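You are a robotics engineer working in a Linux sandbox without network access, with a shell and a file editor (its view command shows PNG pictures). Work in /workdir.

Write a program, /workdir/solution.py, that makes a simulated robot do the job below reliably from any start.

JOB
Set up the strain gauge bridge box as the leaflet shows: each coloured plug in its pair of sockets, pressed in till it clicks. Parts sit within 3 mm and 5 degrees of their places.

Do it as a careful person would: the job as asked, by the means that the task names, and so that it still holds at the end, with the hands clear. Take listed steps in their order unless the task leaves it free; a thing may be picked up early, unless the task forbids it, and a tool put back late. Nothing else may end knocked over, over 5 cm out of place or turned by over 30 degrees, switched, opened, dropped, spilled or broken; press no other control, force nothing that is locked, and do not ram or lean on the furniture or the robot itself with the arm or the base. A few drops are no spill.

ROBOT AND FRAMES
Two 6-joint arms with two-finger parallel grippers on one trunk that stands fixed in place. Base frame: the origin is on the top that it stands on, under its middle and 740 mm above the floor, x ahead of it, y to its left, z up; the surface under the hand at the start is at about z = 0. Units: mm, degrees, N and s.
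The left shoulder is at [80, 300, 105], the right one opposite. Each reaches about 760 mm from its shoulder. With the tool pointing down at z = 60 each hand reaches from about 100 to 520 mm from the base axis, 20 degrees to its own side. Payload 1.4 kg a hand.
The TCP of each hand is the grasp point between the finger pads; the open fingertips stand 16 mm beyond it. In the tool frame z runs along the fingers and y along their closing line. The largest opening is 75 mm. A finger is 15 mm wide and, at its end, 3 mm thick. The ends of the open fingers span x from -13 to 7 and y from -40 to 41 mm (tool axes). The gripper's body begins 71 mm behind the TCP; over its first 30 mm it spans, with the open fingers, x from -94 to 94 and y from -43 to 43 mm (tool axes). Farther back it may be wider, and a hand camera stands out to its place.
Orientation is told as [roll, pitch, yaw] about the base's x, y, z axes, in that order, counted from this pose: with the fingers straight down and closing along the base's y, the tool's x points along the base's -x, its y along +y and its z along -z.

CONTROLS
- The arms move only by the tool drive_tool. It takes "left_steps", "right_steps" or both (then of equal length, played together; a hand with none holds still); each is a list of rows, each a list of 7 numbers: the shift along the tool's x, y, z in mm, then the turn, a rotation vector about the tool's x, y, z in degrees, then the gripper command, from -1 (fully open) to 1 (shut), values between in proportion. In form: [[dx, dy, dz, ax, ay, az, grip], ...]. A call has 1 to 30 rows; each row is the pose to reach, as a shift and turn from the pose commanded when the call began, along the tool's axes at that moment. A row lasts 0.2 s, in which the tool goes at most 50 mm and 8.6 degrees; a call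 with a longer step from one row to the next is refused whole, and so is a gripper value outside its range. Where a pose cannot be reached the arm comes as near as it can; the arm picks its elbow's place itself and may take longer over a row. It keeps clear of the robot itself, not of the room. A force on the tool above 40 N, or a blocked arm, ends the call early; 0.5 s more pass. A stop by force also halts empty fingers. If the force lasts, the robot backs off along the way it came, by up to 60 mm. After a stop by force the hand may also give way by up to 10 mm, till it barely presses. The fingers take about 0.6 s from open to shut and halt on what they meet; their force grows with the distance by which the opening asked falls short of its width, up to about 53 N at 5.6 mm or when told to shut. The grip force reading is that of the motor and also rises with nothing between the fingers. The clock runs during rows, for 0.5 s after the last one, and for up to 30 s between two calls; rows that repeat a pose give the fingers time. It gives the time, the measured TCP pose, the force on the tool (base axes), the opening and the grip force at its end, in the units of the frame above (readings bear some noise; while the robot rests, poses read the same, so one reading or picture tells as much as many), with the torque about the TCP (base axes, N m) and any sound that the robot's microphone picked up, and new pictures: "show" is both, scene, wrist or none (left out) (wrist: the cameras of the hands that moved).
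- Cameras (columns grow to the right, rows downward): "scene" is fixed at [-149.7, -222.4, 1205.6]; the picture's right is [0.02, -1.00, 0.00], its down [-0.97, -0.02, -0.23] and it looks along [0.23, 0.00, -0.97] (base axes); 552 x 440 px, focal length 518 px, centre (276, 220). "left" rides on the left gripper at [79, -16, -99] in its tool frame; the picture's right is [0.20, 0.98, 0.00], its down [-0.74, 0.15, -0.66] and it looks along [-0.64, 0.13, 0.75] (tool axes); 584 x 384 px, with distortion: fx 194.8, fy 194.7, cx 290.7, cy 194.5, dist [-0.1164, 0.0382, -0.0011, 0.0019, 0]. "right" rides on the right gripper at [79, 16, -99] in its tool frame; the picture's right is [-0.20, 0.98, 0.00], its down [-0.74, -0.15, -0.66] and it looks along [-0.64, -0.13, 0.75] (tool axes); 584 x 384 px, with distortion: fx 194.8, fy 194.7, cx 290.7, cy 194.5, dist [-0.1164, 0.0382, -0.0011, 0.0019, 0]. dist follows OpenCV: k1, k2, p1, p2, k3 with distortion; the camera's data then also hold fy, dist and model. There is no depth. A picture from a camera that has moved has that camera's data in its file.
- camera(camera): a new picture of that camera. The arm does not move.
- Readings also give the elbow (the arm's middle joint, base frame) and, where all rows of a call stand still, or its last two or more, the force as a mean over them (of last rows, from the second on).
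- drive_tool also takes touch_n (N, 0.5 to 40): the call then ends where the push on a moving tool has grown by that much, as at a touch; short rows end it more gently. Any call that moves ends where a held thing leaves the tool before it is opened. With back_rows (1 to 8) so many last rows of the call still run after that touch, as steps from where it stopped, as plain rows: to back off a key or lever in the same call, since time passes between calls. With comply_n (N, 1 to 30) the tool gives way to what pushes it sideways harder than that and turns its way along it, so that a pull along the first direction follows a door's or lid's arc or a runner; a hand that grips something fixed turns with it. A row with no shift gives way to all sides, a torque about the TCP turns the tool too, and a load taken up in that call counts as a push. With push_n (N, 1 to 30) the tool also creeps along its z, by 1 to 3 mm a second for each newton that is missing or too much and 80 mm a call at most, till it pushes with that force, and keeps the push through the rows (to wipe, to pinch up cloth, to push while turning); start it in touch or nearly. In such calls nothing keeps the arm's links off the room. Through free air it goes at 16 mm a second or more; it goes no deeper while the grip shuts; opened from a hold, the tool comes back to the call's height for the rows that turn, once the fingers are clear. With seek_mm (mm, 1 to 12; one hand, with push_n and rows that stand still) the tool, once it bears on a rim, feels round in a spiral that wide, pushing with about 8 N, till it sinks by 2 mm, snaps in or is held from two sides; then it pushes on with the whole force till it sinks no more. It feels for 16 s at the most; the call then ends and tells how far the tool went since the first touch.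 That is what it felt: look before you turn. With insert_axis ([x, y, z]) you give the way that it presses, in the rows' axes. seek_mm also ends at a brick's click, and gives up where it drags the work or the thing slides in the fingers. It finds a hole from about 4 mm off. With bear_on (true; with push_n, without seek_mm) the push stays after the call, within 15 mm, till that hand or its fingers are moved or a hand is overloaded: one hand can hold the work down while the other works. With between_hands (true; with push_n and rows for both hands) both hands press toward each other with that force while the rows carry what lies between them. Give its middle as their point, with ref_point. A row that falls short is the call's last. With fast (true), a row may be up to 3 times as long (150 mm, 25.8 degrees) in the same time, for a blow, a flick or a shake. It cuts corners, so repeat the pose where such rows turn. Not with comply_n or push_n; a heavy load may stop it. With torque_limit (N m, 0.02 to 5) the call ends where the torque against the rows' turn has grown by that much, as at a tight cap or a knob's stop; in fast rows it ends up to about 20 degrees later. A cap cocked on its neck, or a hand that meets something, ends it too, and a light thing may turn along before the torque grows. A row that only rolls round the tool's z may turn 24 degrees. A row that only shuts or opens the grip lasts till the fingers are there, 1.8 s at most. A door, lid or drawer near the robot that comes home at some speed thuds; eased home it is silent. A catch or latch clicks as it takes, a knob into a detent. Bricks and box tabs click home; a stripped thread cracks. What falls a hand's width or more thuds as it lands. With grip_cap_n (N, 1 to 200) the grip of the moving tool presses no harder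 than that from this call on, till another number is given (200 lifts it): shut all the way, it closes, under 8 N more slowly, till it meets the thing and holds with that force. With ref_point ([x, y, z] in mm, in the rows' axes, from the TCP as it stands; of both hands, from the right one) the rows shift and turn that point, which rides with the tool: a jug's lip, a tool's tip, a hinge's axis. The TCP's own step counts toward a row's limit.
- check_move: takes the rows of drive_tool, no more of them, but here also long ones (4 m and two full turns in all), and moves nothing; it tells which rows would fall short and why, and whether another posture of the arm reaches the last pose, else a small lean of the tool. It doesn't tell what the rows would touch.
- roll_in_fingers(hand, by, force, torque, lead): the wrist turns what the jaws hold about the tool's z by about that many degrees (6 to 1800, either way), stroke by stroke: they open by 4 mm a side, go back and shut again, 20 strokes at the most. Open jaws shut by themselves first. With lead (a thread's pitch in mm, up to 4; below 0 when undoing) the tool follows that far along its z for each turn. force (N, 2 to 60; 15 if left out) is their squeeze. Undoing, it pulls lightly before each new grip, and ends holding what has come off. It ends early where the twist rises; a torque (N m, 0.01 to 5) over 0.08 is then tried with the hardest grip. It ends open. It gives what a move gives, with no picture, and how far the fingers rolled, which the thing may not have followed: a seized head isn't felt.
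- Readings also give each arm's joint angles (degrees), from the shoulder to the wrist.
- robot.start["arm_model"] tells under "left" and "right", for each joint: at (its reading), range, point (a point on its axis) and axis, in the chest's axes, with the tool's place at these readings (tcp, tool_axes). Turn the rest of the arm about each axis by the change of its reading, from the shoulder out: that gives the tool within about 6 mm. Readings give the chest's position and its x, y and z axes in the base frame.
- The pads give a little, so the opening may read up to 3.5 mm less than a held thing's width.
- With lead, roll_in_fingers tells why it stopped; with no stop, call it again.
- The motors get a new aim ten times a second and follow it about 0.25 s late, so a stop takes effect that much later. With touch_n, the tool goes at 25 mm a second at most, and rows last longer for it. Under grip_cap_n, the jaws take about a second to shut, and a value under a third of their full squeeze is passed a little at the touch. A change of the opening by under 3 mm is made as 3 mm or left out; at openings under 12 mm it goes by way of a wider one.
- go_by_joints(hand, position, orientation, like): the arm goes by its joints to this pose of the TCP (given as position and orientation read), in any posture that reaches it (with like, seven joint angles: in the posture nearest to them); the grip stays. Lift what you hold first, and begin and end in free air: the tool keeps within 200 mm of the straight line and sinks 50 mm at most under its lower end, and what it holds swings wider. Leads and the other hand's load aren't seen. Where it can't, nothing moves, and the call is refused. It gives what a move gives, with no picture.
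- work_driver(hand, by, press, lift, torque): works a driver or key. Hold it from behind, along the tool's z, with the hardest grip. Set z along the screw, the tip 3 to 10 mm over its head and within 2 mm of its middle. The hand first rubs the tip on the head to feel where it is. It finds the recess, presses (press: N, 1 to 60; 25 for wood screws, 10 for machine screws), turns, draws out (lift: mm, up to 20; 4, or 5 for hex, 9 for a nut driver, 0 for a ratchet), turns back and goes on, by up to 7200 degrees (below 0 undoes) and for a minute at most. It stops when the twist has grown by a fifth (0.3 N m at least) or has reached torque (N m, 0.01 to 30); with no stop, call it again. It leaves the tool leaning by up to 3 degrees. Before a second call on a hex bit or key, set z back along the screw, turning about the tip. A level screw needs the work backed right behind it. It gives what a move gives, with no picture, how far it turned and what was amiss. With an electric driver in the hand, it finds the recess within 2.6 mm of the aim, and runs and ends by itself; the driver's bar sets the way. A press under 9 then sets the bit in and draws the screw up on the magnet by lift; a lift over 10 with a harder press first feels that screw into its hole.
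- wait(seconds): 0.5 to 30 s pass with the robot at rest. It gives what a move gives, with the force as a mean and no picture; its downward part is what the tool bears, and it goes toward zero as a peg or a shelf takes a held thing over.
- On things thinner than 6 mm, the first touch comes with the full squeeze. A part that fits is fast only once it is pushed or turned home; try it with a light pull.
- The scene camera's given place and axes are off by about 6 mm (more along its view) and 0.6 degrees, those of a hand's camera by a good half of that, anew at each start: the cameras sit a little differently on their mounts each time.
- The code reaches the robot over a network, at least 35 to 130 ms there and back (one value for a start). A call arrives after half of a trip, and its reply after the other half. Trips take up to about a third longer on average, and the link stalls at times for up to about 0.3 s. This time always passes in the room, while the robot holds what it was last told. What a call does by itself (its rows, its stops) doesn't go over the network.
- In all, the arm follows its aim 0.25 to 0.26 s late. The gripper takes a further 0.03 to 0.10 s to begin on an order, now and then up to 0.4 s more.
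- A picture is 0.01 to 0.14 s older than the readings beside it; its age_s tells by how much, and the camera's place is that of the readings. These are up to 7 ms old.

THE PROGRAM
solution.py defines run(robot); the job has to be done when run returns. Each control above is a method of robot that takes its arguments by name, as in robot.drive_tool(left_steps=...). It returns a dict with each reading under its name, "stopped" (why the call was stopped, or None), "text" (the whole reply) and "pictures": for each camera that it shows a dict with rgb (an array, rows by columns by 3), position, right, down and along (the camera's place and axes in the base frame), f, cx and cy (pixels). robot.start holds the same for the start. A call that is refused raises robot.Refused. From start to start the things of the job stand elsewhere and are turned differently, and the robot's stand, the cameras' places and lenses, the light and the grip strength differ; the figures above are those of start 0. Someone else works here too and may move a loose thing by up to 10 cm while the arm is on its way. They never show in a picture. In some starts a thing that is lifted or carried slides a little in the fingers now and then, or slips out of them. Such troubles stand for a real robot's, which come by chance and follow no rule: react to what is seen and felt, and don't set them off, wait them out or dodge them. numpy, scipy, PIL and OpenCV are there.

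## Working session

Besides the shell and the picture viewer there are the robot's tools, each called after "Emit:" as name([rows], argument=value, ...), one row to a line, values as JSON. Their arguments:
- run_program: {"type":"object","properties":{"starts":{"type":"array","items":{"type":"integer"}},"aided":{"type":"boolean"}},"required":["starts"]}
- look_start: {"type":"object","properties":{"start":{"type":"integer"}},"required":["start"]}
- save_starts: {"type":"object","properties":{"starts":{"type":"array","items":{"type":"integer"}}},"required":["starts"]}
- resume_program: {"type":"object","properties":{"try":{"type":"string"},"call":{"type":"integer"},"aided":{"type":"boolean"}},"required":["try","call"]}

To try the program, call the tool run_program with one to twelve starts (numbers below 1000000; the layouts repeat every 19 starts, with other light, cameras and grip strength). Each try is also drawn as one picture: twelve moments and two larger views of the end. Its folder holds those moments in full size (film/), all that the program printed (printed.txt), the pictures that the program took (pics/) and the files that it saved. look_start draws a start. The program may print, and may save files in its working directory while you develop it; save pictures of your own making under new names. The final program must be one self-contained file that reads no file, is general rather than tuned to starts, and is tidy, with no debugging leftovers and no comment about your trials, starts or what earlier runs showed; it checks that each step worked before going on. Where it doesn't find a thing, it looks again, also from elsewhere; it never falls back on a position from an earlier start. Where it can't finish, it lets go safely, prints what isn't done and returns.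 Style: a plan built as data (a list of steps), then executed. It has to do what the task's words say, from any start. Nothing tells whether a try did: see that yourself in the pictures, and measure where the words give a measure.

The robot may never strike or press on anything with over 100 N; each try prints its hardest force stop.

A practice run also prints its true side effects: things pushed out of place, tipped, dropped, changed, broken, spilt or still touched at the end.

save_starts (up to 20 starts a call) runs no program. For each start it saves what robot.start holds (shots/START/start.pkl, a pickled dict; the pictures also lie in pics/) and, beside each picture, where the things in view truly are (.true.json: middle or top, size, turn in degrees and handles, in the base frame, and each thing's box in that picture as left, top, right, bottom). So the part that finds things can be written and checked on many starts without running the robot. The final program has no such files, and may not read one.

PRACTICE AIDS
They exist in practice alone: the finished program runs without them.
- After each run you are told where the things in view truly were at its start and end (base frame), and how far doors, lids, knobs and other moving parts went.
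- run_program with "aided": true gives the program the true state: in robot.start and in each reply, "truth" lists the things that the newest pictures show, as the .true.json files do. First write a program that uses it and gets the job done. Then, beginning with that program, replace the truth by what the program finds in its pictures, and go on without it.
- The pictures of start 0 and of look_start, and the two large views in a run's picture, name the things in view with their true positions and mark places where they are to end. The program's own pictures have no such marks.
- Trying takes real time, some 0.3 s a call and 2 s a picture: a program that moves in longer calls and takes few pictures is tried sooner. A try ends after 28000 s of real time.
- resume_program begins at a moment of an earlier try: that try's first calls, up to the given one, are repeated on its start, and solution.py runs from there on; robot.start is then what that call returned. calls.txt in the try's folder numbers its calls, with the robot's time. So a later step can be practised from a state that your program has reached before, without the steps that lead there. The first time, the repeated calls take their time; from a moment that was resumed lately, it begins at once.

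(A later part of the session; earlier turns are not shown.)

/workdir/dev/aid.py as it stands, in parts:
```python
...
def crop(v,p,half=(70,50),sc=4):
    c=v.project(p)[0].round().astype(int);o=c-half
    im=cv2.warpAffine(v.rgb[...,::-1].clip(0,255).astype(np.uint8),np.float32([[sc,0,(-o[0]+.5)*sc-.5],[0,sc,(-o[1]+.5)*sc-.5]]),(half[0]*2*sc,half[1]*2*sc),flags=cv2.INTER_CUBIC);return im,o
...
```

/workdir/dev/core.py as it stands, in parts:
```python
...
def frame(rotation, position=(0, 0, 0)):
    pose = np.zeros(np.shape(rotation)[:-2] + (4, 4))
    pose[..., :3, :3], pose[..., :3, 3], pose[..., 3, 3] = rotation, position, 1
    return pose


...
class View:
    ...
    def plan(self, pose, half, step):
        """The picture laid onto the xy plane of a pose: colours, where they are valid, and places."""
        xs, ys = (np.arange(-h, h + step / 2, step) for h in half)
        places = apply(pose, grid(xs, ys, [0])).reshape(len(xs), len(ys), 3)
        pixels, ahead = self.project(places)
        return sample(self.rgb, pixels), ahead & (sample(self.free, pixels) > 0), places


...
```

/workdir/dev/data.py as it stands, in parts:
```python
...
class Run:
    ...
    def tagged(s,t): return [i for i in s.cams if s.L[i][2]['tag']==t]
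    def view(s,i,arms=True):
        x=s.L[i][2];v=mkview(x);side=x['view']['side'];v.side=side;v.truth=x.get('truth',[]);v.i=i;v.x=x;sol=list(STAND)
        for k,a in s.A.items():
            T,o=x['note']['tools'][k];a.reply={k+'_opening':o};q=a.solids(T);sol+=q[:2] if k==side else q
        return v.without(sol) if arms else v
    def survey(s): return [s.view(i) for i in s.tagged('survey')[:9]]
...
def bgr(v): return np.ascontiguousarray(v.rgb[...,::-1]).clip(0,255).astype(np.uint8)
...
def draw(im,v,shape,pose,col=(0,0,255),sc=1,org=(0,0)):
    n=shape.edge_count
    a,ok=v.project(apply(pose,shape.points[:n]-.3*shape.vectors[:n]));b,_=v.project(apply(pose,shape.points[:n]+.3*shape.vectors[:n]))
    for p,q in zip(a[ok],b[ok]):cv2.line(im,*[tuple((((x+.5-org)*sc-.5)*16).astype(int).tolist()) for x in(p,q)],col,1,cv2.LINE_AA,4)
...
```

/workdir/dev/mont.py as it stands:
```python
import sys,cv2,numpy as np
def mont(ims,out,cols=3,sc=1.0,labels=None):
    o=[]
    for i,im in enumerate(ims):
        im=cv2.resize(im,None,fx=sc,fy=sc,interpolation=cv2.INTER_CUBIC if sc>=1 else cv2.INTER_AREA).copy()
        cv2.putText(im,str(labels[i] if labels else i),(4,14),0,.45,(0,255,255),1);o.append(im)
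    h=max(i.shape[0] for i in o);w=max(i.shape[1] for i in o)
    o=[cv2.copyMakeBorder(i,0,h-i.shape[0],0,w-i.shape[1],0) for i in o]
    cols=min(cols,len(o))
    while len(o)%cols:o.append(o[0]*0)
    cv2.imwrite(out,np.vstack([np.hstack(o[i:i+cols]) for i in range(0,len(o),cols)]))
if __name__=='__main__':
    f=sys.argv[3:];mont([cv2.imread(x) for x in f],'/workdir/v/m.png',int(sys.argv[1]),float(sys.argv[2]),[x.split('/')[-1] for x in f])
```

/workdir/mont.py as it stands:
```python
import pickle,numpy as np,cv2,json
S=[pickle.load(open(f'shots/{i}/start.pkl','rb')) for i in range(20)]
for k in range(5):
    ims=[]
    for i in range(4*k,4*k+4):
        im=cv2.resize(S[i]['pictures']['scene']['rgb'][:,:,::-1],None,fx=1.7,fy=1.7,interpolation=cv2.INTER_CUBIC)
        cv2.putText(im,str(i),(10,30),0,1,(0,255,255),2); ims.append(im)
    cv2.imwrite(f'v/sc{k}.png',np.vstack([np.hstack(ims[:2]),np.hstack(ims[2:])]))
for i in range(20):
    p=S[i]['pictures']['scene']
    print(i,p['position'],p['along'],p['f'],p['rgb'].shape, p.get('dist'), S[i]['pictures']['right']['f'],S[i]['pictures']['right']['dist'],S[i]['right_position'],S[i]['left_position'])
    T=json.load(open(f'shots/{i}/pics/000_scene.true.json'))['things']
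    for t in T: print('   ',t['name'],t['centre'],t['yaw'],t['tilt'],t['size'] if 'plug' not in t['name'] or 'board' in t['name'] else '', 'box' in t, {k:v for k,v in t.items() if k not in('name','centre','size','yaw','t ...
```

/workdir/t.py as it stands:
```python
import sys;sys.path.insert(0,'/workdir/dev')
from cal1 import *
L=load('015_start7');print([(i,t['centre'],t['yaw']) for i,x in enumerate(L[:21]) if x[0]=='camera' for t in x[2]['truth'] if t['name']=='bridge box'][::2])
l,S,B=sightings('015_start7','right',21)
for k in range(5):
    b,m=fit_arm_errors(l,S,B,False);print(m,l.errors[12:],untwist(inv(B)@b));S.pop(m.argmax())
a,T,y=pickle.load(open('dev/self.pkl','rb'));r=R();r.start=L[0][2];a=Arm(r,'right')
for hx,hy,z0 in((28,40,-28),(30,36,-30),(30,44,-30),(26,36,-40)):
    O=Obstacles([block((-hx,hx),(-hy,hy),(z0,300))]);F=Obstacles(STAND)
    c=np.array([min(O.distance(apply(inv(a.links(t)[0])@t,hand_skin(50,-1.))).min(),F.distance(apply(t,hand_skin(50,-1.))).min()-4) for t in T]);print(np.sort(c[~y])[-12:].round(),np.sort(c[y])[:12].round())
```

```bash
cd /workdir && cat src/k_*.py; cat dev/t1.py dev/data.py dev/aid.py
```

```text
# ---------------------------------------------------------------- handling plugs

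LAYING_DOWN_COST = 7.0
# Berth from other things, how much wider than the plug the fingers open, and what that costs.
PICK_MARGINS = [(6, 16, 0), (3, 12, 2), (1.5, 9, 5), (0, 7, 9)]
SEARCH_OFFSETS = [(0, 0), (2.5, 0), (-2.5, 0), (0, 2.2), (0, -2.2)]


@dataclass
class Pick:
    arm: Arm
    plug: Plug
    grasp: Grasp
    opening: float
    lift: np.ndarray


def stands(pose):
    return pose[2, 2] > 0.9


class Worker(Watcher):
    """Takes plugs up, passes them from hand to hand and plugs them in."""

    def __init__(self, robot):
        super().__init__(robot)
        self.top_grasps, self.side_grasps = top_grasps(), side_grasps()
        self.meeting_poses = frame(Rotation.random(50000, 0).as_matrix(),
                                   self.rng.uniform((140, -80, 120), (340, 160, 250), (50000, 3)))

    # Choosing

    def plan_seating(self, arm, grasp, pair):
        """The pose in which an arm can offer a plug in this grasp to its sockets and from how high, or None."""
        if grasp.width != FACES_APART or grasp.tool[2, 2] > -0.7:
            return None
        space = self.space(arm, grasp.width + 6, but=pair)
        tips = shift(0, 0, -PLUG_HALF[2] - PIN_LENGTH)
        for hover, cant, turn in itertools.product((52, 28), (0, 4, -4, 8, -8), (0, 180)):
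            offer = tips @ frame(rx(cant) @ rz(turn)) @ inv(tips)
            low, high = (shift(0, 0, z) @ self.bench.seat(pair) @ offer @ grasp.tool for z in (5, hover))
            if arm.leeway(low) > 1 and space.clear_line(low, high, 1):
                return offer, hover
        return None

    def plan_push(self, pair):
        """The most upright pose in which shut fingers can bear on the top of a plug."""
        top = self.bench.seat(pair) @ shift(0, 0, PLUG_HALF[2])
        leans = grid((0, 6, -6, 12, -12), range(-32, 33, 8), range(0, 360, 30))
        tools = top @ frame(rx(leans[:, 0]) @ ry(leans[:, 1]) @ TOOL_DOWN @ rz(leans[:, 2])) @ shift(0, 0, -16)
        spaces = [self.space(arm, 0, but=pair) for arm in self.arms]
        options = [(norm(lean[:2]) + 6 * bool(lean[2] % 180) + 40 / leeway, space, tool) for space in spaces
                   for lean, tool, leeway in zip(leans, tools, space.arm.leeway(tools)) if leeway > 0.5]
        for _, space, tool in sorted(options, key=lambda option: option[0]):
            if space.clear_line(tool, shift(0, 0, 22) @ tool, 3):
                return space.arm, tool
        raise Setback("no hand can press on the plug")

    def plan_pick(self, plugs, pair):
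        """The best way to take up one of these plugs for a pair of sockets."""
        @functools.cache
        def seats(arm, grasp):
            return self.plan_seating(arm, grasp, pair) is not None

        @functools.cache
        def leads_on(arm, grasp):
            if grasp.width == FACES_APART:
                return seats(arm, grasp)
            taker = self.other(arm)
            taken = next((top for top in self.top_grasps if seats(taker, top)), None)
            return taken is not None and gap_between_hands(arm, grasp.squeezed(), taker, taken) > 4

        options = []
        for plug, arm in itertools.product(plugs, self.arms):
            grasps = self.top_grasps if stands(plug.pose) else self.side_grasps
            tools = plug.pose @ np.array([grasp.tool for grasp in grasps])
            leeways = arm.leeway(tools)
            for berth, extra, cost in PICK_MARGINS:
                spaces = {width: self.space(arm, width + extra, berth=berth, but=plug)
                          for width in (FACES_APART, SIDES_APART, ENDS_APART)}
                options += [(cost + detour + grasps[i].cost + 25 / leeways[i], detour, plug, grasps[i], spaces)
                            for i in np.flatnonzero((leeways > 5) & (tools[:, 2, 2] < -0.55))
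                            for detour in (0, LAYING_DOWN_COST * (1 + 2 * stands(plug.pose)))]
        for _, detour, plug, grasp, spaces in sorted(options, key=lambda option: option[0]):
            space, tool = spaces[grasp.width], plug.pose @ grasp.tool
            if space.clearance(tool) > 1.5 and (detour or leads_on(space.arm, grasp)):
                for lift in [UP] if stands(plug.pose) else [UP, -tool[:3, 2]]:
                    if space.clear_line(tool, shift(*50 * lift) @ tool, 1.5):
                        return Pick(space.arm, plug, grasp, space.opening, lift)
        raise Setback(f"no hand can get at a {plugs[0].colour} plug")

    def plan_meeting(self, giver, grasps):
        """One of these grasps for the other hand, and a pose of the plug where it can take it."""
        taker, given = self.other(giver), giver.grasp

        def comfort(arm, tools):
            return np.minimum(arm.leeway(tools), 42 - abs(arm.inverse(tools)[:, 2] - 90))

        poses = self.meeting_poses[comfort(giver, self.meeting_poses @ given.tool) > 8]
        options = []
        for taken in itertools.islice((g for g in grasps if gap_between_hands(giver, given, taker, g) > 2), 2):
            ease = np.minimum(comfort(giver, poses @ given.tool), comfort(taker, poses @ taken.tool))
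            options += [(poses[i, 2, 3] / 12 - min(ease[i], 20), taken, poses[i]) for i in np.flatnonzero(ease > 8)]
        for _, taken, pose in sorted(options, key=lambda option: option[0])[:200]:
            hands = [(giver, given, pose @ given.tool), (taker, taken, pose @ taken.tool)]
            if all(Space(arm, self.bench.solids(), 50).clear_line(tool, tool @ shift(0, 0, -60), 27)
                   and self.space(arm, grasp.width, other_tool=other_tool).clear_line(
                       tool @ shift(0, 0, -20), tool @ shift(0, 0, -60), 5)
                   for (arm, grasp, tool), (_, _, other_tool) in zip(hands, hands[::-1])):
                return taken, pose
        return None

    def plan_laying_down(self, arm, picker):
        """A pose flat on the table, clear of everything, where the picker can take the plug up well."""
        bench, count = self.bench, 6000
        poses = frame(rz(self.rng.uniform(0, 360, count)) @ rx(90),
                      self.rng.uniform((110, -250, PLUG_HALF[1]), (450, 250, PLUG_HALF[1]), (count, 3)))
        regrasp = poses @ frame(rx(-100) @ TOOL_DOWN @ rz(-90), (0, 0, -7)) @ PAD @ shift(0, 0, -2)
        if arm.grasp.tool[1, 2] > 0:
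            poses = poses @ HALF_TURN
        spaces = self.space(arm, arm.grasp.width + 14, berth=5), self.space(picker, SIDES_APART + 16, berth=6)
        lowest = (apply(poses[0] @ arm.grasp.tool, spaces[0].hand)[:, 2] - spaces[0].padding).min()
        if lowest < -5:
            return None
        poses = shift(0, 0, max(1.0, 2 - lowest)) @ poses
        known = np.vstack([*STAND, apply(bench.box, BOX), *(apply(board, BOARD) for board in bench.boards)])
        sides = ConvexHull(known[:, :2]).equations
        on_table = (poses[:, :2, 3] @ sides[:, :2].T + sides[:, 2]).max(1) < -15
        room = Obstacles(bench.solids()[1:]).distance(poses[:, :3, 3] * [1, 1, 0] + 3 * UP)
        ease = np.minimum(arm.leeway(poses @ arm.grasp.tool), picker.leeway(regrasp))
        merit = np.where(on_table & (room > 32) & (ease > 6), np.minimum(ease, 20) + np.minimum(room, 65) / 2, 0)
        for i in np.argsort(-merit)[:min(300, np.count_nonzero(merit))]:
            if all(space.clear_line(tool, shift(0, 0, 50) @ tool, 0.5)
                   for space, tool in zip(spaces, (poses[i] @ arm.grasp.tool, regrasp[i]))):
                return poses[i]
        return None

    # Doing

    def shut_on(self, arm, plug, width):
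        """Shuts the fingers and checks that they hold the plug."""
        wide = arm.opening
        arm.grip(0)
        if abs(arm.read("opening") - width) > 4:
            arm.grip(wide)
            raise Setback(f"the {arm.side} hand missed the plug")
        arm.plug, arm.grasp = plug, Grasp(inv(plug.pose) @ arm.tool, width).squeezed()

    def take_up(self, pick):
        arm, plug = pick.arm, pick.plug

        def above(height):
            return shift(*height * pick.lift) @ plug.pose @ pick.grasp.tool

        self.park(self.other(arm))
        arm.opening = pick.opening
        self.go(arm, arm.solve(above(50)))
        views = [self.look(arm)]
        self.locate_resting(plug, views)
        arm.straight(above(24))
        trim = arm.settle(above(24), 1.2, tries=2)
        self.locate_resting(plug, views + [self.look(arm)])
        self.close_in(arm, above(0), trim)
        self.shut_on(arm, plug, pick.grasp.width)
        self.bench.loose.remove(plug)
        arm.straight(above(50))
        self.locate_held(arm)

    def hand_over(self, giver, taken, pose):
        taker, plug = self.other(giver), giver.plug
        self.go(giver, giver.solve(pose @ giver.grasp.tool))
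        plug.pose = giver.tool @ inv(giver.grasp.tool)
        taker.opening = taken.width + 16
        self.go(taker, taker.solve(pose @ taken.tool @ shift(0, 0, -60)))
        trim = 0.0
        for distance in (32, 24):
            taker.straight(plug.pose @ taken.tool @ shift(0, 0, -distance), trim=trim)
            trim = taker.settle(plug.pose @ taken.tool @ shift(0, 0, -distance), 1.5, tries=1)
            giver.take_reply(taker.reply)
            self.locate_offered(giver, taker)
        if gap_between_hands(giver, giver.grasp, taker, taken) < 1:
            raise Setback("the plug has slid in the fingers")
        self.close_in(taker, plug.pose @ taken.tool, trim)
        self.shut_on(taker, plug, taken.width)
        self.let_go(giver, 12, -50 * giver.tool[:3, 2])
        self.park(giver)
        self.locate_held(taker)

    def let_go(self, arm, extra, retreat):
        arm.plug = arm.grasp = None
        arm.grip(arm.read("opening") + extra)
        arm.straight(shift(*retreat) @ arm.tool)

    def lay_down(self, arm, pose):
        plug, tool = arm.plug, pose @ arm.grasp.tool
        self.go(arm, arm.solve(shift(0, 0, 50) @ tool))
        arm.straight(tool, pace=10)
        arm.settle(tool, 2.0, tries=1)
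        plug.pose = frame(pose[:3, :3], [*(arm.tool @ inv(arm.grasp.tool))[:2, 3], PLUG_HALF[1]])
        self.bench.loose.append(plug)
        self.let_go(arm, 14, 45 * UP)
        self.locate_resting(plug, [self.look(arm)])

    def press(self, arm, seated, point, forces):
        """Bears down toward a pose of the tool, harder and harder; gives whether it clicked."""
        arm.sounds.clear()
        torques = np.zeros(6)
        for force in forces:
            height = arm.tool_at(arm.joints - SAG_PER_NM * torques)[2, 3] - seated[2, 3]
            if height < -6 or arm.heard_click:
                break
            torques = arm.torques(-force * UP, point)
            aim = arm.solve(shift(0, 0, min(height, 10)) @ seated) + (GIVE_PER_NM + SAG_PER_NM) * torques
            arm.drive([aim], pace=6, may_fall_short=True)
        return arm.heard_click

    def push_home(self, pair):
        """Presses on the top of a plug that stands in its sockets."""
        arm, tool = self.plan_push(pair)
        self.park(self.other(arm))
        arm.opening = 0
        self.go(arm, arm.solve(shift(0, 0, 22) @ tool))
        arm.straight(shift(0, 0, 15) @ tool)
        trim = arm.settle(shift(0, 0, 15) @ tool, 1.0)
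        arm.straight(shift(0, 0, 6) @ tool, pace=3, trim=trim)
        if self.press(arm, tool, apply(tool, 16 * UP), [6, 14, 20, 25, 29, 33]):
            self.bench.clicked.add(pair)
        arm.drive([arm.joints], pace=10)
        arm.straight(shift(0, 0, 22) @ tool)

    def plug_in(self, arm, pair, offer, hover):
        bench, plug = self.bench, arm.plug

        def seated(x=0.0, y=0.0):
            return bench.seat(pair) @ shift(x, y, 0) @ offer @ arm.grasp.tool

        self.go(arm, arm.solve(shift(0, 0, hover) @ seated()))
        self.track_box(self.look(arm))
        self.locate_held(arm)
        arm.straight(shift(0, 0, 24) @ seated())
        self.track_box(self.look(arm))
        self.locate_held(arm)
        for offset in SEARCH_OFFSETS:
            arm.straight(shift(0, 0, 19) @ seated(*offset), pace=6)
            trim = arm.settle(shift(0, 0, 18) @ seated(*offset), 0.7)
            arm.straight(shift(0, 0, 10) @ seated(*offset), pace=3, trim=trim)
            clicked = self.press(arm, seated(*offset), bench.seat(pair)[:3, 3], [5])
            if arm.tool[2, 3] - seated()[2, 3] < 11.5:
                break
            arm.drive([arm.solve(shift(0, 0, 24) @ seated())], pace=8)
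        else:
            raise Setback("the pins did not find their sockets")
        clicked = clicked or self.press(arm, seated(*offset), bench.seat(pair)[:3, 3], [10, 15, 19, 23, 27])
        bench.plugged[pair] = plug
        if clicked:
            bench.clicked.add(pair)
        arm.drive([arm.joints], pace=10)
        self.let_go(arm, 7, (hover - 4) * UP)

    def advance(self, colour, pair):
        """Makes the next move that brings a plug of this colour nearer to its sockets."""
        arm = next((arm for arm in self.arms if arm.plug), None)
        if pair in self.bench.plugged:
            return self.push_home(pair)
        if arm is None:
            return self.take_up(self.plan_pick(self.plugs_of(colour), pair))
        if seating := self.plan_seating(arm, arm.grasp, pair):
            return self.plug_in(arm, pair, *seating)
        tops = (top for top in self.top_grasps if self.plan_seating(self.other(arm), top, pair))
        if meeting := self.plan_meeting(arm, tops):
            return self.hand_over(arm, *meeting)
        picker = max(self.arms, key=lambda arm: norm(arm.foot - self.bench.seat(pair)[:3, 3]))
        if (pose := self.plan_laying_down(arm, picker)) is not None:
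            return self.lay_down(arm, pose)
        if meeting := self.plan_meeting(arm, sorted(self.side_grasps, key=lambda grasp: grasp.cost)[:100]):
            return self.hand_over(arm, *meeting)
        raise Setback("there is no room to change the grip")


from aid import *
import traceback
class Traced:
    """mixin that logs what the worker does"""
    @property
    def r(s): return s.arms[0].robot
    def note(s,**k):
        s.r.L[-1][2].setdefault('note',{}).update(k,box=s.bench.box,tools={a.side:(a.tool,a.read('opening')) for a in s.arms},plugged={p:x.colour for p,x in s.bench.plugged.items()})
    def look(s,a): v=super().look(a);s.note();return v
    def take_up(s,p):
        s.r.tag='pick';s.r.say('pick',p.plug.colour,p.arm.side,p.grasp.width,round(p.grasp.cost,1),p.opening,p.plug.pose[:3,3]);super().take_up(p);s.r.say(' opening',p.arm.read('opening'))
    def hand_over(s,g,t,p): s.r.tag='hand';s.r.say('hand',g.side,p[:3,3],t.cost);super().hand_over(g,t,p);s.r.say(' opening',s.other(g).read('opening'))
    def lay_down(s,a,p): s.r.tag='lay';s.r.say('lay',a.side,p[:3,3]);super().lay_down(a,p)
    def plug_in(s,a,p,o,h): s.r.tag='plug';s.r.say('plug',a.side,p,untwist(o)[3:],untwist(a.grasp.tool)[:3]);super().plug_in(a,p,o,h)
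    def push_home(s,p): s.r.tag='push';s.r.say('push',p);super().push_home(p)
    def press(s,a,seated,*k):
        c=super().press(a,seated,*k);s.r.say(' press',k[1],c,s.bench.box[:3,:3].T@(a.tool-seated)[:3,3]);return c
class Aided(Traced,Worker):
    T={}
    def see(s):
        tr=s.r.truth
        return [(t['name'],s.W@tpose(t)) for t in tr]
    def survey(s):
        b=s.bench;s.r.tag='survey';places=grid(range(0,700,30),range(-750,750,30),[0]);w=np.exp(-(norm(places-b.box[:3,3])/450)**2)
        w*=Obstacles([apply(b.box,BOX),apply(b.box,LEAFLET+[0,300,0])]).distance(places+UP)>0
        n0=len(s.r.L)
        for a,c in zip(s.arms,(6,3)): s.tour(a,places,w,c)
        T={}
        for x in s.r.L[n0:]:
            if x[0]=='camera':
                for t in x[2].get('truth',[]):T[t['name'],tuple(t['centre'])]=t
        if not hasattr(s,'W'):s.W=np.eye(4)
        b.box=tbox(list(T.values())[::-1]);b.boards=[];b.loose=[];s.r.say('W',untwist(inv(tbox(T.values()))@b.box))
        for t in T.values():
            n=t['name'];p=s.W@tpose(t)
            if n=='leaflet':b.leaflet=p
            elif n.endswith('board'):b.boards.append(p)
            elif n.endswith('plug') and p[2,3]<55:b.loose.append(Plug(n.split()[0],p))
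        s.r.say('survey',len(b.loose),len(b.boards))
    def locate_resting(s,plug,views):
        c=[p@h for n,p in s.see() if n.startswith(plug.colour) for h in(np.eye(4),HALF_TURN)]
        if not c: s.r.say('  not in truth');return
        p=min(c,key=lambda p:norm(untwist(inv(p)@plug.pose)));d=norm(untwist(inv(p)@plug.pose));plug.pose=p;s.note(plug=(plug.colour,p))
        if d>12: raise Setback('moved')
    def locate_held(s,a):
        t=s.r.tag;s.r.tag='held';s.look(a);s.r.tag=t
        if a.read('opening')<a.grasp.width-5: raise Setback('lost')
        P=a.tool@inv(a.grasp.tool);c=[(apply(inv(P)@s.W,x['centre'])+7*UP,x) for x in s.r.truth if x['name'].startswith(a.plug.colour)]
        if c:
            d,x=min(c,key=lambda x:norm(x[0]))
            if norm(d)>3.5: s.r.say('  HELD off',d,x)
            if 3.5<norm(d[[0,2]])<20: a.grasp=Grasp(shift(-d[0],0,-d[2])@a.grasp.tool,a.grasp.width)
    def locate_offered(s,g,t): s.look(t);s.note(plug=(g.plug.colour,g.plug.pose));s.look(g)
    def track_box(s,v):
        cam=inv(s.bench.box)@v.pose;n,px=measure_sockets(v,cam,7)
        d=(v.on_level(px,BOX_TOP,cam)-SOCKETS[n]) if len(n) else np.zeros((1,3));s.r.say(' box',len(n),np.median(d,0),d.std(0))
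        s.bench.box=s.bench.box@shift(*np.median(d,0))
    def plugs_of(s,c): return [p for p in s.bench.loose if p.colour==c]
def run(robot):
    r=Log(robot);w=Aided(r);f=core.fit_arm_errors
    def g(*a): x=f(*a);r.say('fit',x[1],x[2]);return x
    core.fit_arm_errors=g
    try:
        w.draw_back();r.tag='find';w.find_box();r.tag='cal';w.calibrate()
        for a in w.arms:r.say(a.side,a.errors)
        w.survey();bad=0
        for c,pair in PLAN_:
            for k in range(9):
                if pair in w.bench.clicked:break
                try:w.advance(c,pair)
                except Setback as e:
                    r.say('SETBACK',e);bad+=1
                    if bad>5:raise
                    for a in w.arms:
                        if a.plug and a.read('opening')<a.grasp.width-5:a.plug=a.grasp=None
                    if not any(a.plug for a in w.arms):w.survey()
        for a in w.arms:w.park(a)
    except Exception: r.say(traceback.format_exc())
    r.save()
import sys,glob;sys.path.insert(0,'/workdir/dev')
from lay import *
from mont import mont
RUNS=['017_start3','017_start14']+[f'019_start{n}' for n in(19,20,22,26,28,29,35,36)]
class Run:
    def __init__(s,name):
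        s.name=name;s.L=load(name);r=R();r.start=s.L[0][2];s.robot=r;s.A={k:Arm(r,k) for k in('right','left')}
        s.cams=[i for i,x in enumerate(s.L) if 'view' in x[2] and 'note' in x[2]]
    def tagged(s,t): return [i for i in s.cams if s.L[i][2]['tag']==t]
    def view(s,i,arms=True):
        x=s.L[i][2];v=mkview(x);side=x['view']['side'];v.side=side;v.truth=x.get('truth',[]);v.i=i;v.x=x;sol=list(STAND)
        for k,a in s.A.items():
            T,o=x['note']['tools'][k];a.reply={k+'_opening':o};q=a.solids(T);sol+=q[:2] if k==side else q
        return v.without(sol) if arms else v
    def survey(s): return [s.view(i) for i in s.tagged('survey')[:9]]
def things(views):
    T={}
    for v in views:
        for t in v.truth:T[t['name'],tuple(t['centre'])]=t
    b=Bench()
    for t in T.values():
        n=t['name']
        if n=='bridge box':b.box=tpose(t)
        elif n=='leaflet':b.leaflet=tpose(t)
        elif n.endswith('board'):b.boards.append(tpose(t))
        else:b.loose.append(Plug(n.split()[0],tpose(t)))
    return b
def bgr(v): return np.ascontiguousarray(v.rgb[...,::-1]).clip(0,255).astype(np.uint8)
PL=grid(range(0,660,20),range(-700,500,20),[0])
def balance(v,box):
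    P=PL[norm(PL-v.pose[:3,3]*[1,1,0])<350];P=P[v.without([apply(box,BOX)]).shows(P)];c=sample(v.rgb,v.project(P)[0])+1
    if len(c)>40:
        k=(c[:,:2].mean(1)-c[:,2]);c=c[k>=np.median(k)];v.table_colour=np.median(c,0)
    return v
def draw(im,v,shape,pose,col=(0,0,255),sc=1,org=(0,0)):
    n=shape.edge_count
    a,ok=v.project(apply(pose,shape.points[:n]-.3*shape.vectors[:n]));b,_=v.project(apply(pose,shape.points[:n]+.3*shape.vectors[:n]))
    for p,q in zip(a[ok],b[ok]):cv2.line(im,*[tuple((((x+.5-org)*sc-.5)*16).astype(int).tolist()) for x in(p,q)],col,1,cv2.LINE_AA,4)
def perr(p,t):
    e=min((untwist(inv(t)@p@h) for h in(np.eye(4),HALF_TURN)),key=lambda e:norm(e[3:]));return norm(e[:3]),norm(e[3:])
from core import *
import core,pickle
from log import Log
np.set_printoptions(precision=2,suppress=True,linewidth=200)
def tpose(t):
    R=rz(t['yaw'])@rx(t['tilt'])
    if t['name'].endswith('plug'): return frame(R,np.array(t['centre'])+7*R[:,2])
    return frame(rz(t['yaw']),[*t['centre'][:2],0])
def tbox(truth): return tpose([t for t in truth if t['name']=='bridge box'][0])
_look=Arm.look
def look(self):
    v=_look(self)
    if hasattr(self.robot,'L'): self.robot.L[-1][2]['view']=dict(side=self.side,pose=v.pose,tool=self.tool,opening=self.read('opening'),joints=self.joints,errors=self.errors.copy(),held=self.plug and (self.plug.colour,self.grasp.tool,self.grasp.width))
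    return v
Arm.look=look
def load(run):
    L=pickle.load(open(f'/workdir/runs/{run}/log.pkl','rb'))
    for x in L:
        for p in x[2].get('pictures',{}).values():
            if isinstance(p['rgb'],str):p['rgb']=f'/workdir/runs/{run}/'+p['rgb']
    return L
def pic(p): return dict(p,rgb=cv2.imdecode(np.fromfile(p['rgb'],np.uint8),1)) if isinstance(p['rgb'],str) else p
def mkview(r):
    d=r['view'];return View(pic(r['pictures'][d['side']]),d['pose']).without([apply(d['tool'],s) for s in gripper_solids(d['opening'])])
BB={'N':TOOL_DOWN@rz(90),'W':TOOL_DOWN,'L':rx(90)@TOOL_DOWN};WD={'N':34,'W':16,'L':46}
def GG(k,ang,flip,p): return frame(BB[k]@ry(ang)@rz(180*flip),p)@shift(0,0,-11)
def wire(im,v,solid,col,sc,org=(0,0)):
    px,_=v.project(solid);px=(px+.5-org)*sc
    for f in FACES: cv2.polylines(im,[(px[f]*16).astype(np.int32)],True,col,1,cv2.LINE_AA,4)
def crop(v,p,half=(70,50),sc=4):
    c=v.project(p)[0].round().astype(int);o=c-half
    im=cv2.warpAffine(v.rgb[...,::-1].clip(0,255).astype(np.uint8),np.float32([[sc,0,(-o[0]+.5)*sc-.5],[0,sc,(-o[1]+.5)*sc-.5]]),(half[0]*2*sc,half[1]*2*sc),flags=cv2.INTER_CUBIC);return im,o
BODY_=block((-17,17),(-8,8),(-16,16))
PLAN_=[(c,(r,k)) for r,cs in((1,'black blue yellow white'),(2,'black green red orange'),(3,'black - red white')) for c,k in zip(cs.split(),COLUMNS) if c!='-']
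```

```bash
cd /workdir && cat /tmp/t3.py /tmp/t.py dev/dry.py dev/mont.py; ls runs; nproc; free -g
```

```text
from data import *
rng=np.random.default_rng(0)
for n in RUNS[int(sys.argv[1])::2]:
    r=Run(n);V=r.survey();b=things(V);V=[balance(v,b.box) for v in V];t=time.time();o=[];fp=[];T=b.loose
    for c in 'black white red yellow green blue orange'.split():
        F=sorted(find_plugs(V,c,b,rng),key=lambda f:-f[0])
        for p in T:
            if p.colour!=c:continue
            f=next((f for f in F if perr(f[1].pose,p.pose)[0]<28),None)
            o.append(f'{c[:3]}:'+('MISS' if f is None else '%.2f/%.0f/%.0f'%(f[0],*perr(f[1].pose,p.pose))))
        fp+=[f'{c[:3]}{f[0]:.2f}{f[1].pose[:3,3].round().astype(int)}' for f in F if f[0]>.45 and all(perr(f[1].pose,p.pose)[0]>28 or p.colour!=c for p in T)]
    print(n[4:],round(time.time()-t),*o,'FP',*fp)
from data import *
rng=np.random.default_rng(0)
for n in RUNS:
    r=Run(n);V=r.survey();b=things(V);V=[balance(v,b.box) for v in V];W=[v.without([apply(b.box,BOX)]) for v in V];t=time.time();o=[]
    def find(shape,col,V,mid,half,true,N=1500):
        st=b.box@slide(rng.uniform(np.subtract(mid,half),np.add(mid,half),(N,3)))
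        p,m=climb(lambda P,bl:shape.merit(V,col,P,bl),st,[10,10,0,0,0,4],rng,4,12);e=untwist(inv(true)@p)[[0,1,5]]
        o.append(f'{e.round(1)} {m:.2f}/{shape.merit(V,col,true[None])[0]:.2f}')
    for B in b.boards:find(BOARD_SHAPE,'grey',W,(245*np.sign((inv(b.box)@B)[0,3]),30,0),(100,140,30),B)
    find(LEAFLET_SHAPE,'white',W,(0,290,0),(150,130,20),b.leaflet);find(BOX_SHAPE,'white',V,(0,0,0),(110,110,20),b.box)
    print(n,*o,round(time.time()-t,1),sep=' | ')
"""Kinematic dry run of the planner on the 19 layouts."""
import sys;sys.path.insert(0,'/workdir/dev')
from lay import *
class Fake:
    class Refused(Exception):pass
    def __init__(s,n): s.start=pickle.load(open(f'/workdir/shots/{n}/start.pkl','rb'));s.st={k:v for k,v in s.start.items()};s.st['stopped']=None;s.time=0;s.T={}
    def pose(s,h):
        if h not in s.T: r,p,y=s.st[h+'_orientation'];s.T[h]=frame(rz(y)@ry(p)@rx(r)@TOOL_DOWN,s.st[h+'_position'])
        return s.T[h]
    def drive_tool(s,**k):
        for h in('left','right'):
            if h+'_steps' in k:
                row=k[h+'_steps'][-1];T=s.T[h]=s.pose(h)@twist(np.array(row[:6]));s.time+=.6+.2*len(k[h+'_steps'])
                s.st[h+'_position']=T[:3,3];s.st[h+'_orientation']=Rotation.from_matrix(T[:3,:3]@TOOL_DOWN).as_euler('xyz',degrees=True)
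                if row[6]<1:s.st[h+'_opening']=(1-row[6])*37.5
        return dict(s.st)
    def check_move(s,**k): return dict(text='')
class Dry(Worker):
    def look(s,a):pass
    def locate_resting(s,*a):pass
    def locate_held(s,*a):pass
    def locate_offered(s,*a):pass
    def track_box(s,*a):pass
    def plugs_of(s,c): return [p for p in s.bench.loose if p.colour==c]
    def shut_on(s,a,p,w): a.robot.st[a.side+'_opening']=w;super().shut_on(a,p,w)
    def press(s,*a): return True
    def take_up(s,p): s.o+=f'{p.arm.side[0]}{ {16:"W",34:"N",46:"L"}[p.grasp.width]}{p.grasp.cost:.0f}/{p.opening-p.grasp.width:.0f}';super().take_up(p)
    def hand_over(s,g,t,p): s.o+=f'H{p[2,3]:.0f}';super().hand_over(g,t,p)
    def lay_down(s,*a): s.o+='_';super().lay_down(*a)
for n in map(int,sys.argv[1:]):
    r=Fake(n);w=Dry(r);w.bench=bench_of(n);w.o='';t=time.time()
    for a in w.arms:a.drive([PARKED[a.side]])
    for c,pair in PLAN_:
        w.o+=' '+c[:3]+':'
        try:
            for k in range(8):
                if pair in w.bench.plugged:w.o+='p'+w.plan_push(pair)[0].side[0];break
                w.advance(c,pair)
        except Setback as e:
            w.o+=f'!!{e}!!'
            for a in w.arms:a.plug=a.grasp=None;a.drive([PARKED[a.side]])
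    print(n,f'{r.time:.0f}s cpu{time.time()-t:.0f}',w.o,flush=True)
import sys,cv2,numpy as np
def mont(ims,out,cols=3,sc=1.0,labels=None):
    o=[]
    for i,im in enumerate(ims):
        im=cv2.resize(im,None,fx=sc,fy=sc,interpolation=cv2.INTER_CUBIC if sc>=1 else cv2.INTER_AREA).copy()
        cv2.putText(im,str(labels[i] if labels else i),(4,14),0,.45,(0,255,255),1);o.append(im)
    h=max(i.shape[0] for i in o);w=max(i.shape[1] for i in o)
    o=[cv2.copyMakeBorder(i,0,h-i.shape[0],0,w-i.shape[1],0) for i in o]
    cols=min(cols,len(o))
    while len(o)%cols:o.append(o[0]*0)
    cv2.imwrite(out,np.vstack([np.hstack(o[i:i+cols]) for i in range(0,len(o),cols)]))
if __name__=='__main__':
    f=sys.argv[3:];mont([cv2.imread(x) for x in f],'/workdir/v/m.png',int(sys.argv[1]),float(sys.argv[2]),[x.split('/')[-1] for x in f])
002_start1
003_start9
004_start15
004_start4
004_start9
005_start13
005_start16
005_start6
006_start9
007_start14
008_start14
009_start14
010_start14
011_start14
012_start14
013_start14
014_start14
015_start16
015_start7
016_start14
016_start3
017_start14
017_start3
018_start3
019_start19
019_start20
019_start22
019_start26
019_start28
019_start29
019_start35
019_start36
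020_start35
2
               total        used        free      shared  buff/cache   available
Mem:               3           0           3           0           0           3
Swap:              0           0           0
```

```bash
cd /workdir && cat dev/log.py dev/lay.py; cat > /tmp/s.py <<'E'
from data import *
r=Run(sys.argv[1]);V=r.survey()
mont([bgr(v) for v in V],'v/m.png',3,1.0)
E
./py /tmp/s.py 019_start22
```

```text
import pickle,time,cv2,numpy as np
class Log:
    """Wraps the robot and keeps every call and reply."""
    def __init__(s,robot): s.r=robot;s.start=robot.start;s.Refused=robot.Refused;s.L=[('start',{},robot.start)];s.tag='';s.f=open('trace.txt','w');s.time=0;s.truth=robot.start.get('truth');s.t0=time.time()
    def __getattr__(s,n):
        f=getattr(s.r,n)
        def g(**k):
            t=time.time();r=f(**k);r2=dict(r);r2['real']=time.time()-t;r2['tag']=s.tag
            r2['pictures']={c:dict(p,rgb=cv2.imencode('.png',np.asarray(p['rgb'],np.uint8))[1]) for c,p in r.get('pictures',{}).items()}
            for c,p in r2['pictures'].items(): p['rgb'].tofile(f'im{len(s.L)}{c}.bin');p['rgb']=f'im{len(s.L)}{c}.bin'
            s.L.append((n,k,r2));s.time=r.get('time',s.time);s.truth=r.get('truth',s.truth)
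            if r.get('heard'): s.say('heard',r['heard'])
            return r
        return g
    def say(s,*a): print(f'[{len(s.L)-1} {s.time:.0f}s]',*a,file=s.f,flush=True)
    def save(s): s.say('real',round(time.time()-s.t0),'cpu',round(time.process_time()));pickle.dump(s.L,open('log.pkl','wb'))
import sys;sys.path.insert(0,'/workdir/dev')
from aid import *
import json,glob,time
class R: pass
def bench_of(s):
    T={}
    for f in glob.glob(f'/workdir/shots/{s}/pics/*.true.json'):
        d=json.load(open(f))
        for t in (d if isinstance(d,list) else d['things']): T[(t['name'],tuple(t['centre']))]=t
    b=Bench()
    for t in T.values():
        n=t['name']
        if n=='bridge box':b.box=tpose(t)
        elif n=='leaflet':b.leaflet=frame(rz(t['yaw']),[*t['centre'][:2],0])
        elif n.endswith('board'):b.boards.append(tpose(t))
        else:b.loose.append(Plug(n.split()[0],tpose(t)))
    return b
if __name__=='__main__':
  for s in range(19):
    r=R();r.start=pickle.load(open(f'shots/{s}/start.pkl','rb'));A=[Arm(r,'right'),Arm(r,'left')];b=bench_of(s);b.loose=[];o=[]
    for a in A:a.joints=PARKED[a.side]
    for row in ROWS:
        for c in COLUMNS:
            if (row,c)==(3,'dummy'):continue
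            best='--'
            for a,x in((A[0],A[1]),(A[1],A[0])):
                sp=Space(a,b.solids()+x.solids(),26)
                g=next((g for g in top_grasps() if a.leeway(b.seat((row,c))@g.tool)>8 and sp.clear_line(b.seat((row,c))@g.tool,shift(0,0,52)@b.seat((row,c))@g.tool,2)),None)
                if g: best=f'{a.side[0]}{g.cost:.0f}:{sp.clearance(b.seat((row,c))@g.tool):.0f}';break
            o.append(best);b.plugged[row,c]=1
    print(s,len(b.boards),b.leaflet is not None,*o)
```

View /workdir/v/m.png

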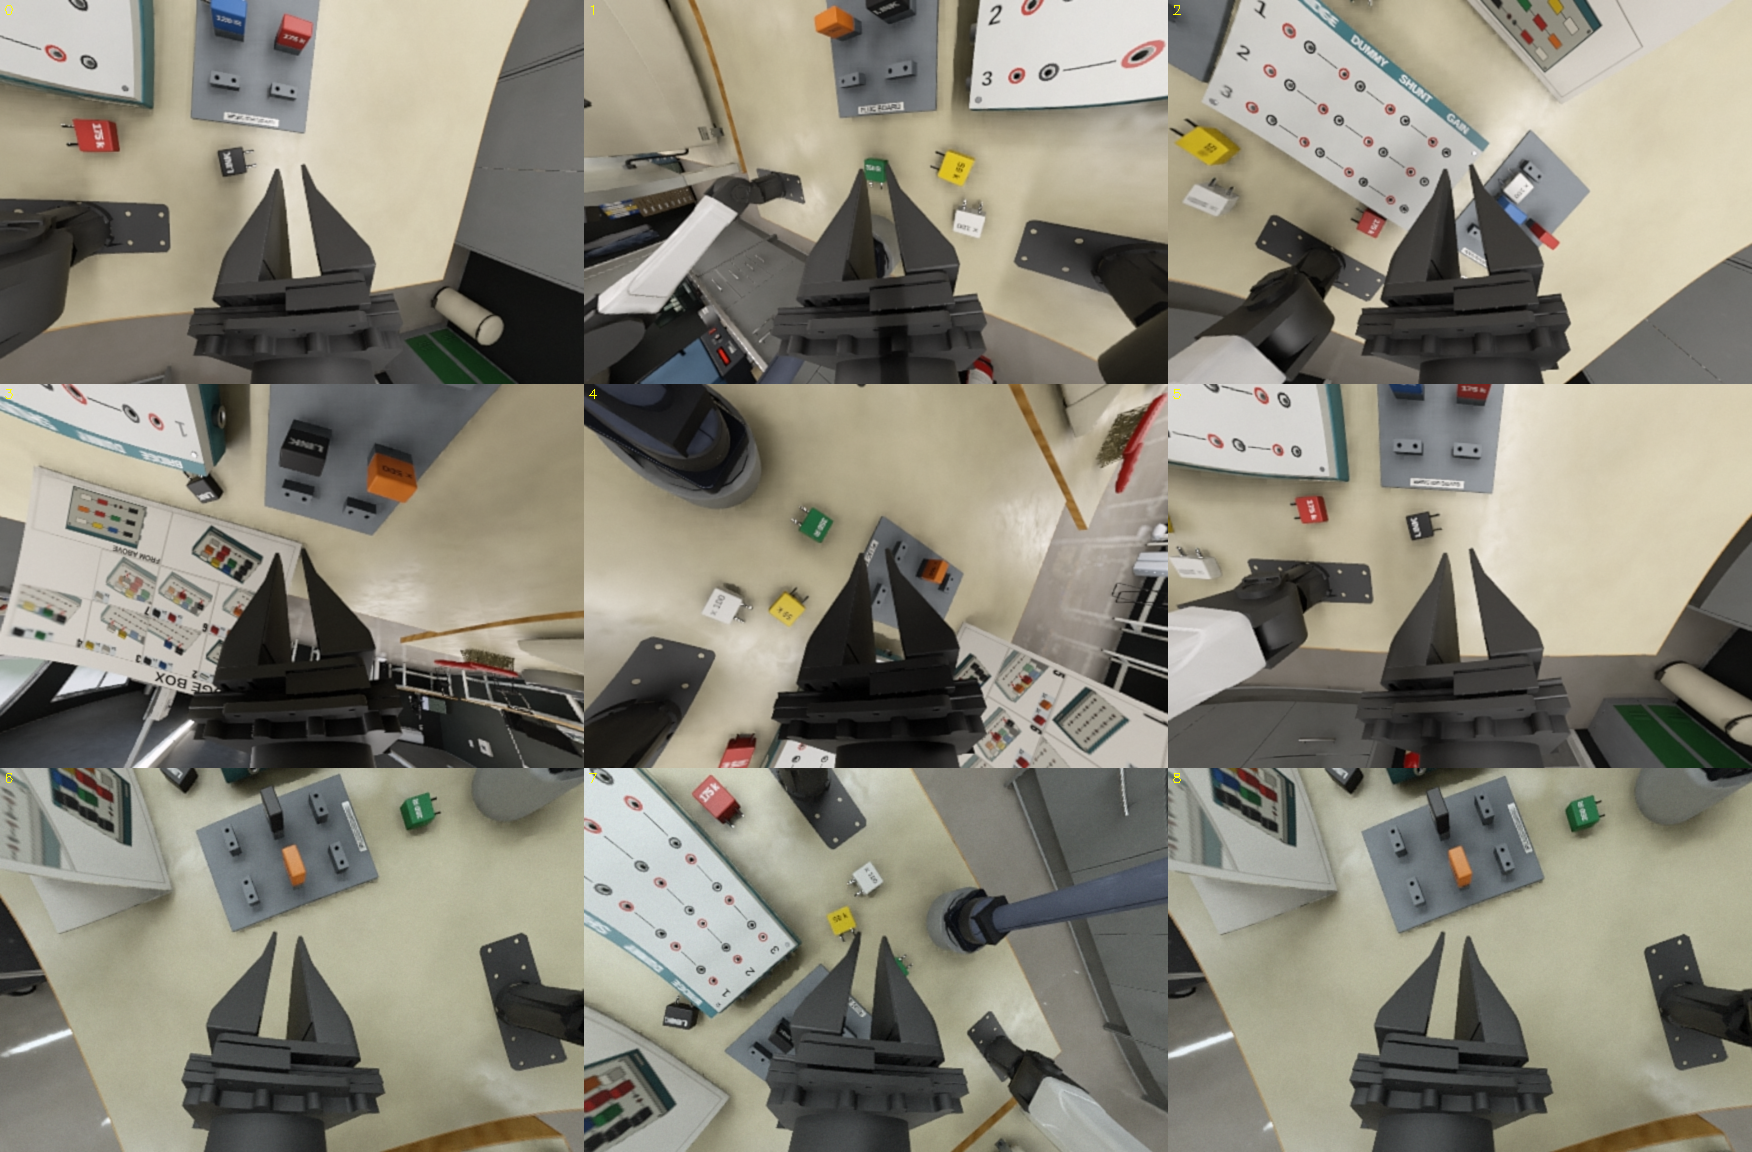

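View /workdir/start0/pics/000_scene.png

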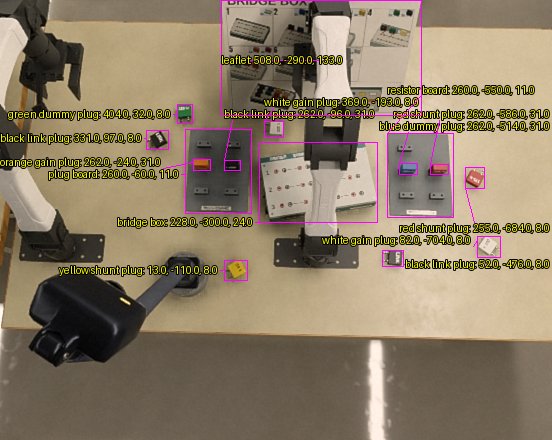

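```bash
cd /workdir && cat > /tmp/s.py <<'E'
from data import *
ims=[]
for n in ['019_start19','019_start26','019_start35','017_start3']:
    r=Run(n)
    for i in r.tagged('pick'):
        x=r.L[i][2]
        if 'plug' not in x['note']:continue
        v=r.view(i);c,p=x['note']['plug']
        if (v.pose-p)[:3,3]@p[:3,1]>0:p=p@HALF_TURN
        col,ok,_=v.plan(p@frame(rx(90)@rz(-90)),(34,24),.4)
        ims.append(np.ascontiguousarray(col[...,::-1]).clip(0,255).astype(np.uint8))
mont(ims[::2][:56],'v/m.png',14,1.0)
E
./py /tmp/s.py
```

```text
(no output)
```

View /workdir/v/m.png

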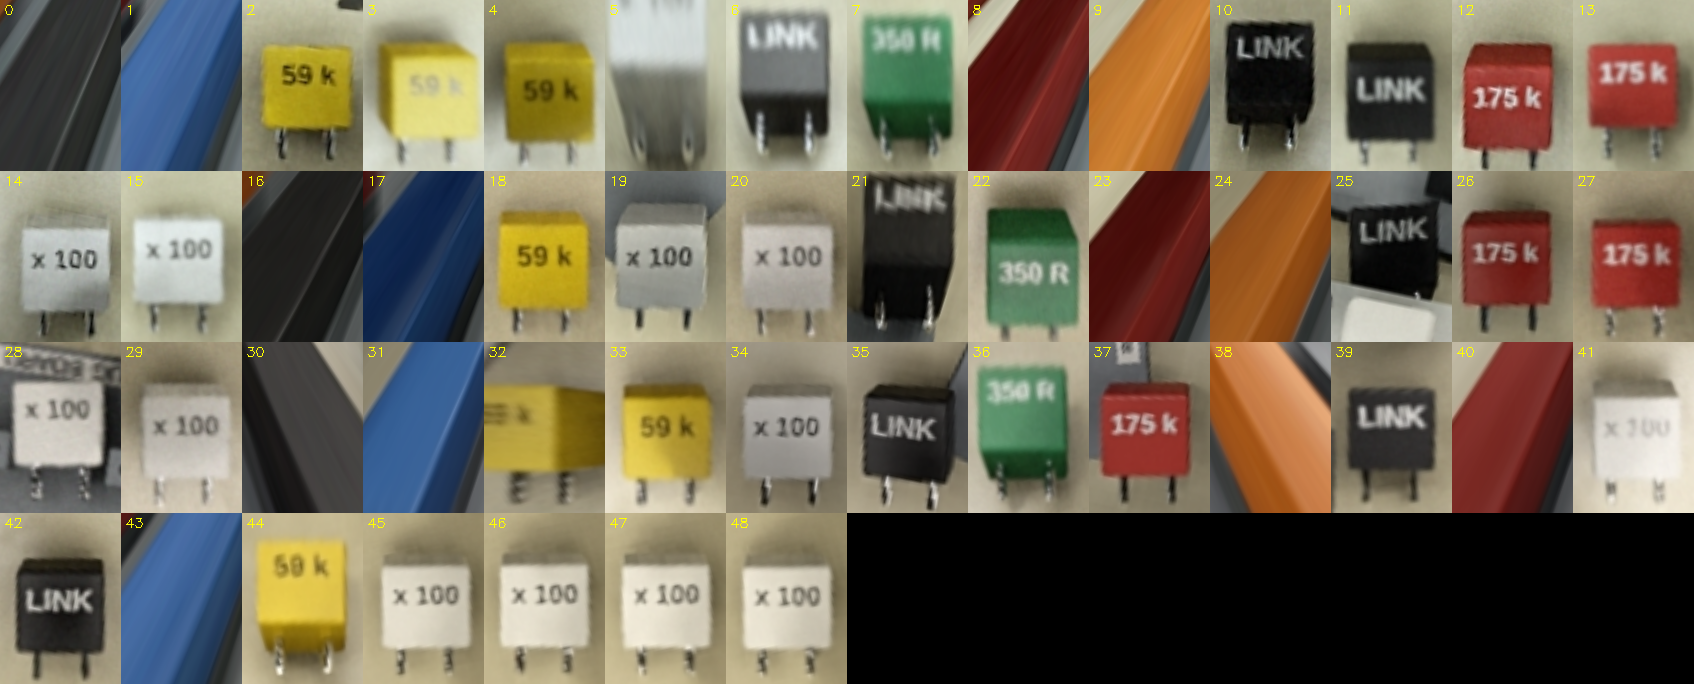

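```bash
cd /workdir && cat > /tmp/s.py <<'E'
from data import *
ims=[];lab=[]
for n in ['019_start19','019_start35']:
    r=Run(n);last=None
    for i in r.tagged('held'):
        x=r.L[i][2];h=x['view']['held']
        if not h:continue
        key=(h[0],h[2],x['view']['side'])
        if key==last and len(ims)%3:continue
        last=key
        v=r.view(i);p=x['view']['tool']@inv(h[1])
        im,o=crop(v,p[:3,3],(36,36),3);draw(im,v,PLUG_SHAPE,p,(0,0,255),3,o) if len(ims)%2 else 0
        ims.append(im);lab.append(f'{i} {h[2]}')
mont(ims[:40],'v/m.png',8,1.0,lab)
E
./py /tmp/s.py; grep -h -i -B1 -A1 "moved\|HELD" runs/019*/trace.txt runs/017*/trace.txt | cut -c1-200 | head -40
```

```text
[178 255s] pick yellow left 34.0 0.0 50.0 [166.71 139.94   8.  ]
[182 265s] SETBACK moved
[202 301s] W [0. 0. 0. 0. 0. 0.]
--
[231 342s]  box 13 [1.38 0.55 0.  ] [0.2  0.35 0.  ]
[232 342s]   HELD off [-2.84 -1.2  -1.82] {'name': 'yellow shunt plug', 'centre': [265.0, -318.0, 106.0], 'size': [34.0, 16.0, 46.0], 'yaw': -80.0, 'tilt': 0, 'foot_top_z': [83.0, 129.0]}
[234 343s]  box 11 [-0.12  0.22  0.  ] [0.23 0.38 0.  ]
--
[787 864s]  box 1 [0.57 0.66 0.  ] [0. 0. 0.]
[788 864s]   HELD off [-4.77 -1.02 -0.48] {'name': 'white gain plug', 'centre': [194.0, -390.0, 82.0], 'size': [34.0, 16.0, 46.0], 'yaw': -80.0, 'tilt': 0, 'foot_top_z': [59.0, 105.0]}
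[796 871s]  press [5] False [ 1.64  0.36 13.27]
--
[193 299s]  box 9 [0.88 0.3  0.  ] [0.22 0.34 0.  ]
[194 299s]   HELD off [-3.28 -0.47 -1.94] {'name': 'yellow shunt plug', 'centre': [402.0, -201.0, 80.0], 'size': [34.0, 16.0, 46.0], 'yaw': -53.0, 'tilt': 0, 'foot_top_z': [57.0, 103.0]}
[202 306s]  press [5] False [ 0.66 -0.76 11.64]
--
[388 520s]  box 8 [-3.1  -1.23  0.  ] [0.18 0.26 0.  ]
[389 520s]   HELD off [-1.98  1.74  2.51] {'name': 'green dummy plug', 'centre': [339.0, -186.0, 111.0], 'size': [34.0, 16.0, 46.0], 'yaw': -53.0, 'tilt': 4, 'foot_top_z': [87.0, 134.0]}
[391 522s]  box 7 [ 1.8  -0.58  0.  ] [0.53 0.45 0.  ]
--
[119 215s]  box 14 [2.37 0.18 0.  ] [6.38 0.56 0.  ]
[120 215s]   HELD off [ 2.53  1.16 -2.19] {'name': 'black link plug', 'centre': [319.0, -168.0, 108.0], 'size': [34.0, 16.0, 46.0], 'yaw': 91.0, 'tilt': 8, 'foot_top_z': [84.0, 132.0]}
[122 216s]  box 10 [-2.07  0.19  0.  ] [0.23 0.19 0.  ]
--
[496 641s] pick red right 34.0 0.0 50.0 [ 155.43 -369.18    8.  ]
[499 649s] SETBACK moved
[520 690s] W [0. 0. 0. 0. 0. 0.]
--
[120 219s]  box 11 [ 8.15 -4.86  0.  ] [2.75 1.   0.  ]
[121 219s]   HELD off [ 1.13 -2.93 -6.71] {'name': 'black link plug', 'centre': [245.0, -147.0, 80.0], 'size': [34.0, 16.0, 46.0], 'yaw': 88.0, 'tilt': 1, 'foot_top_z': [57.0, 103.0]}
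[129 228s]  press [5] False [-1.03 -2.9   8.02]
```

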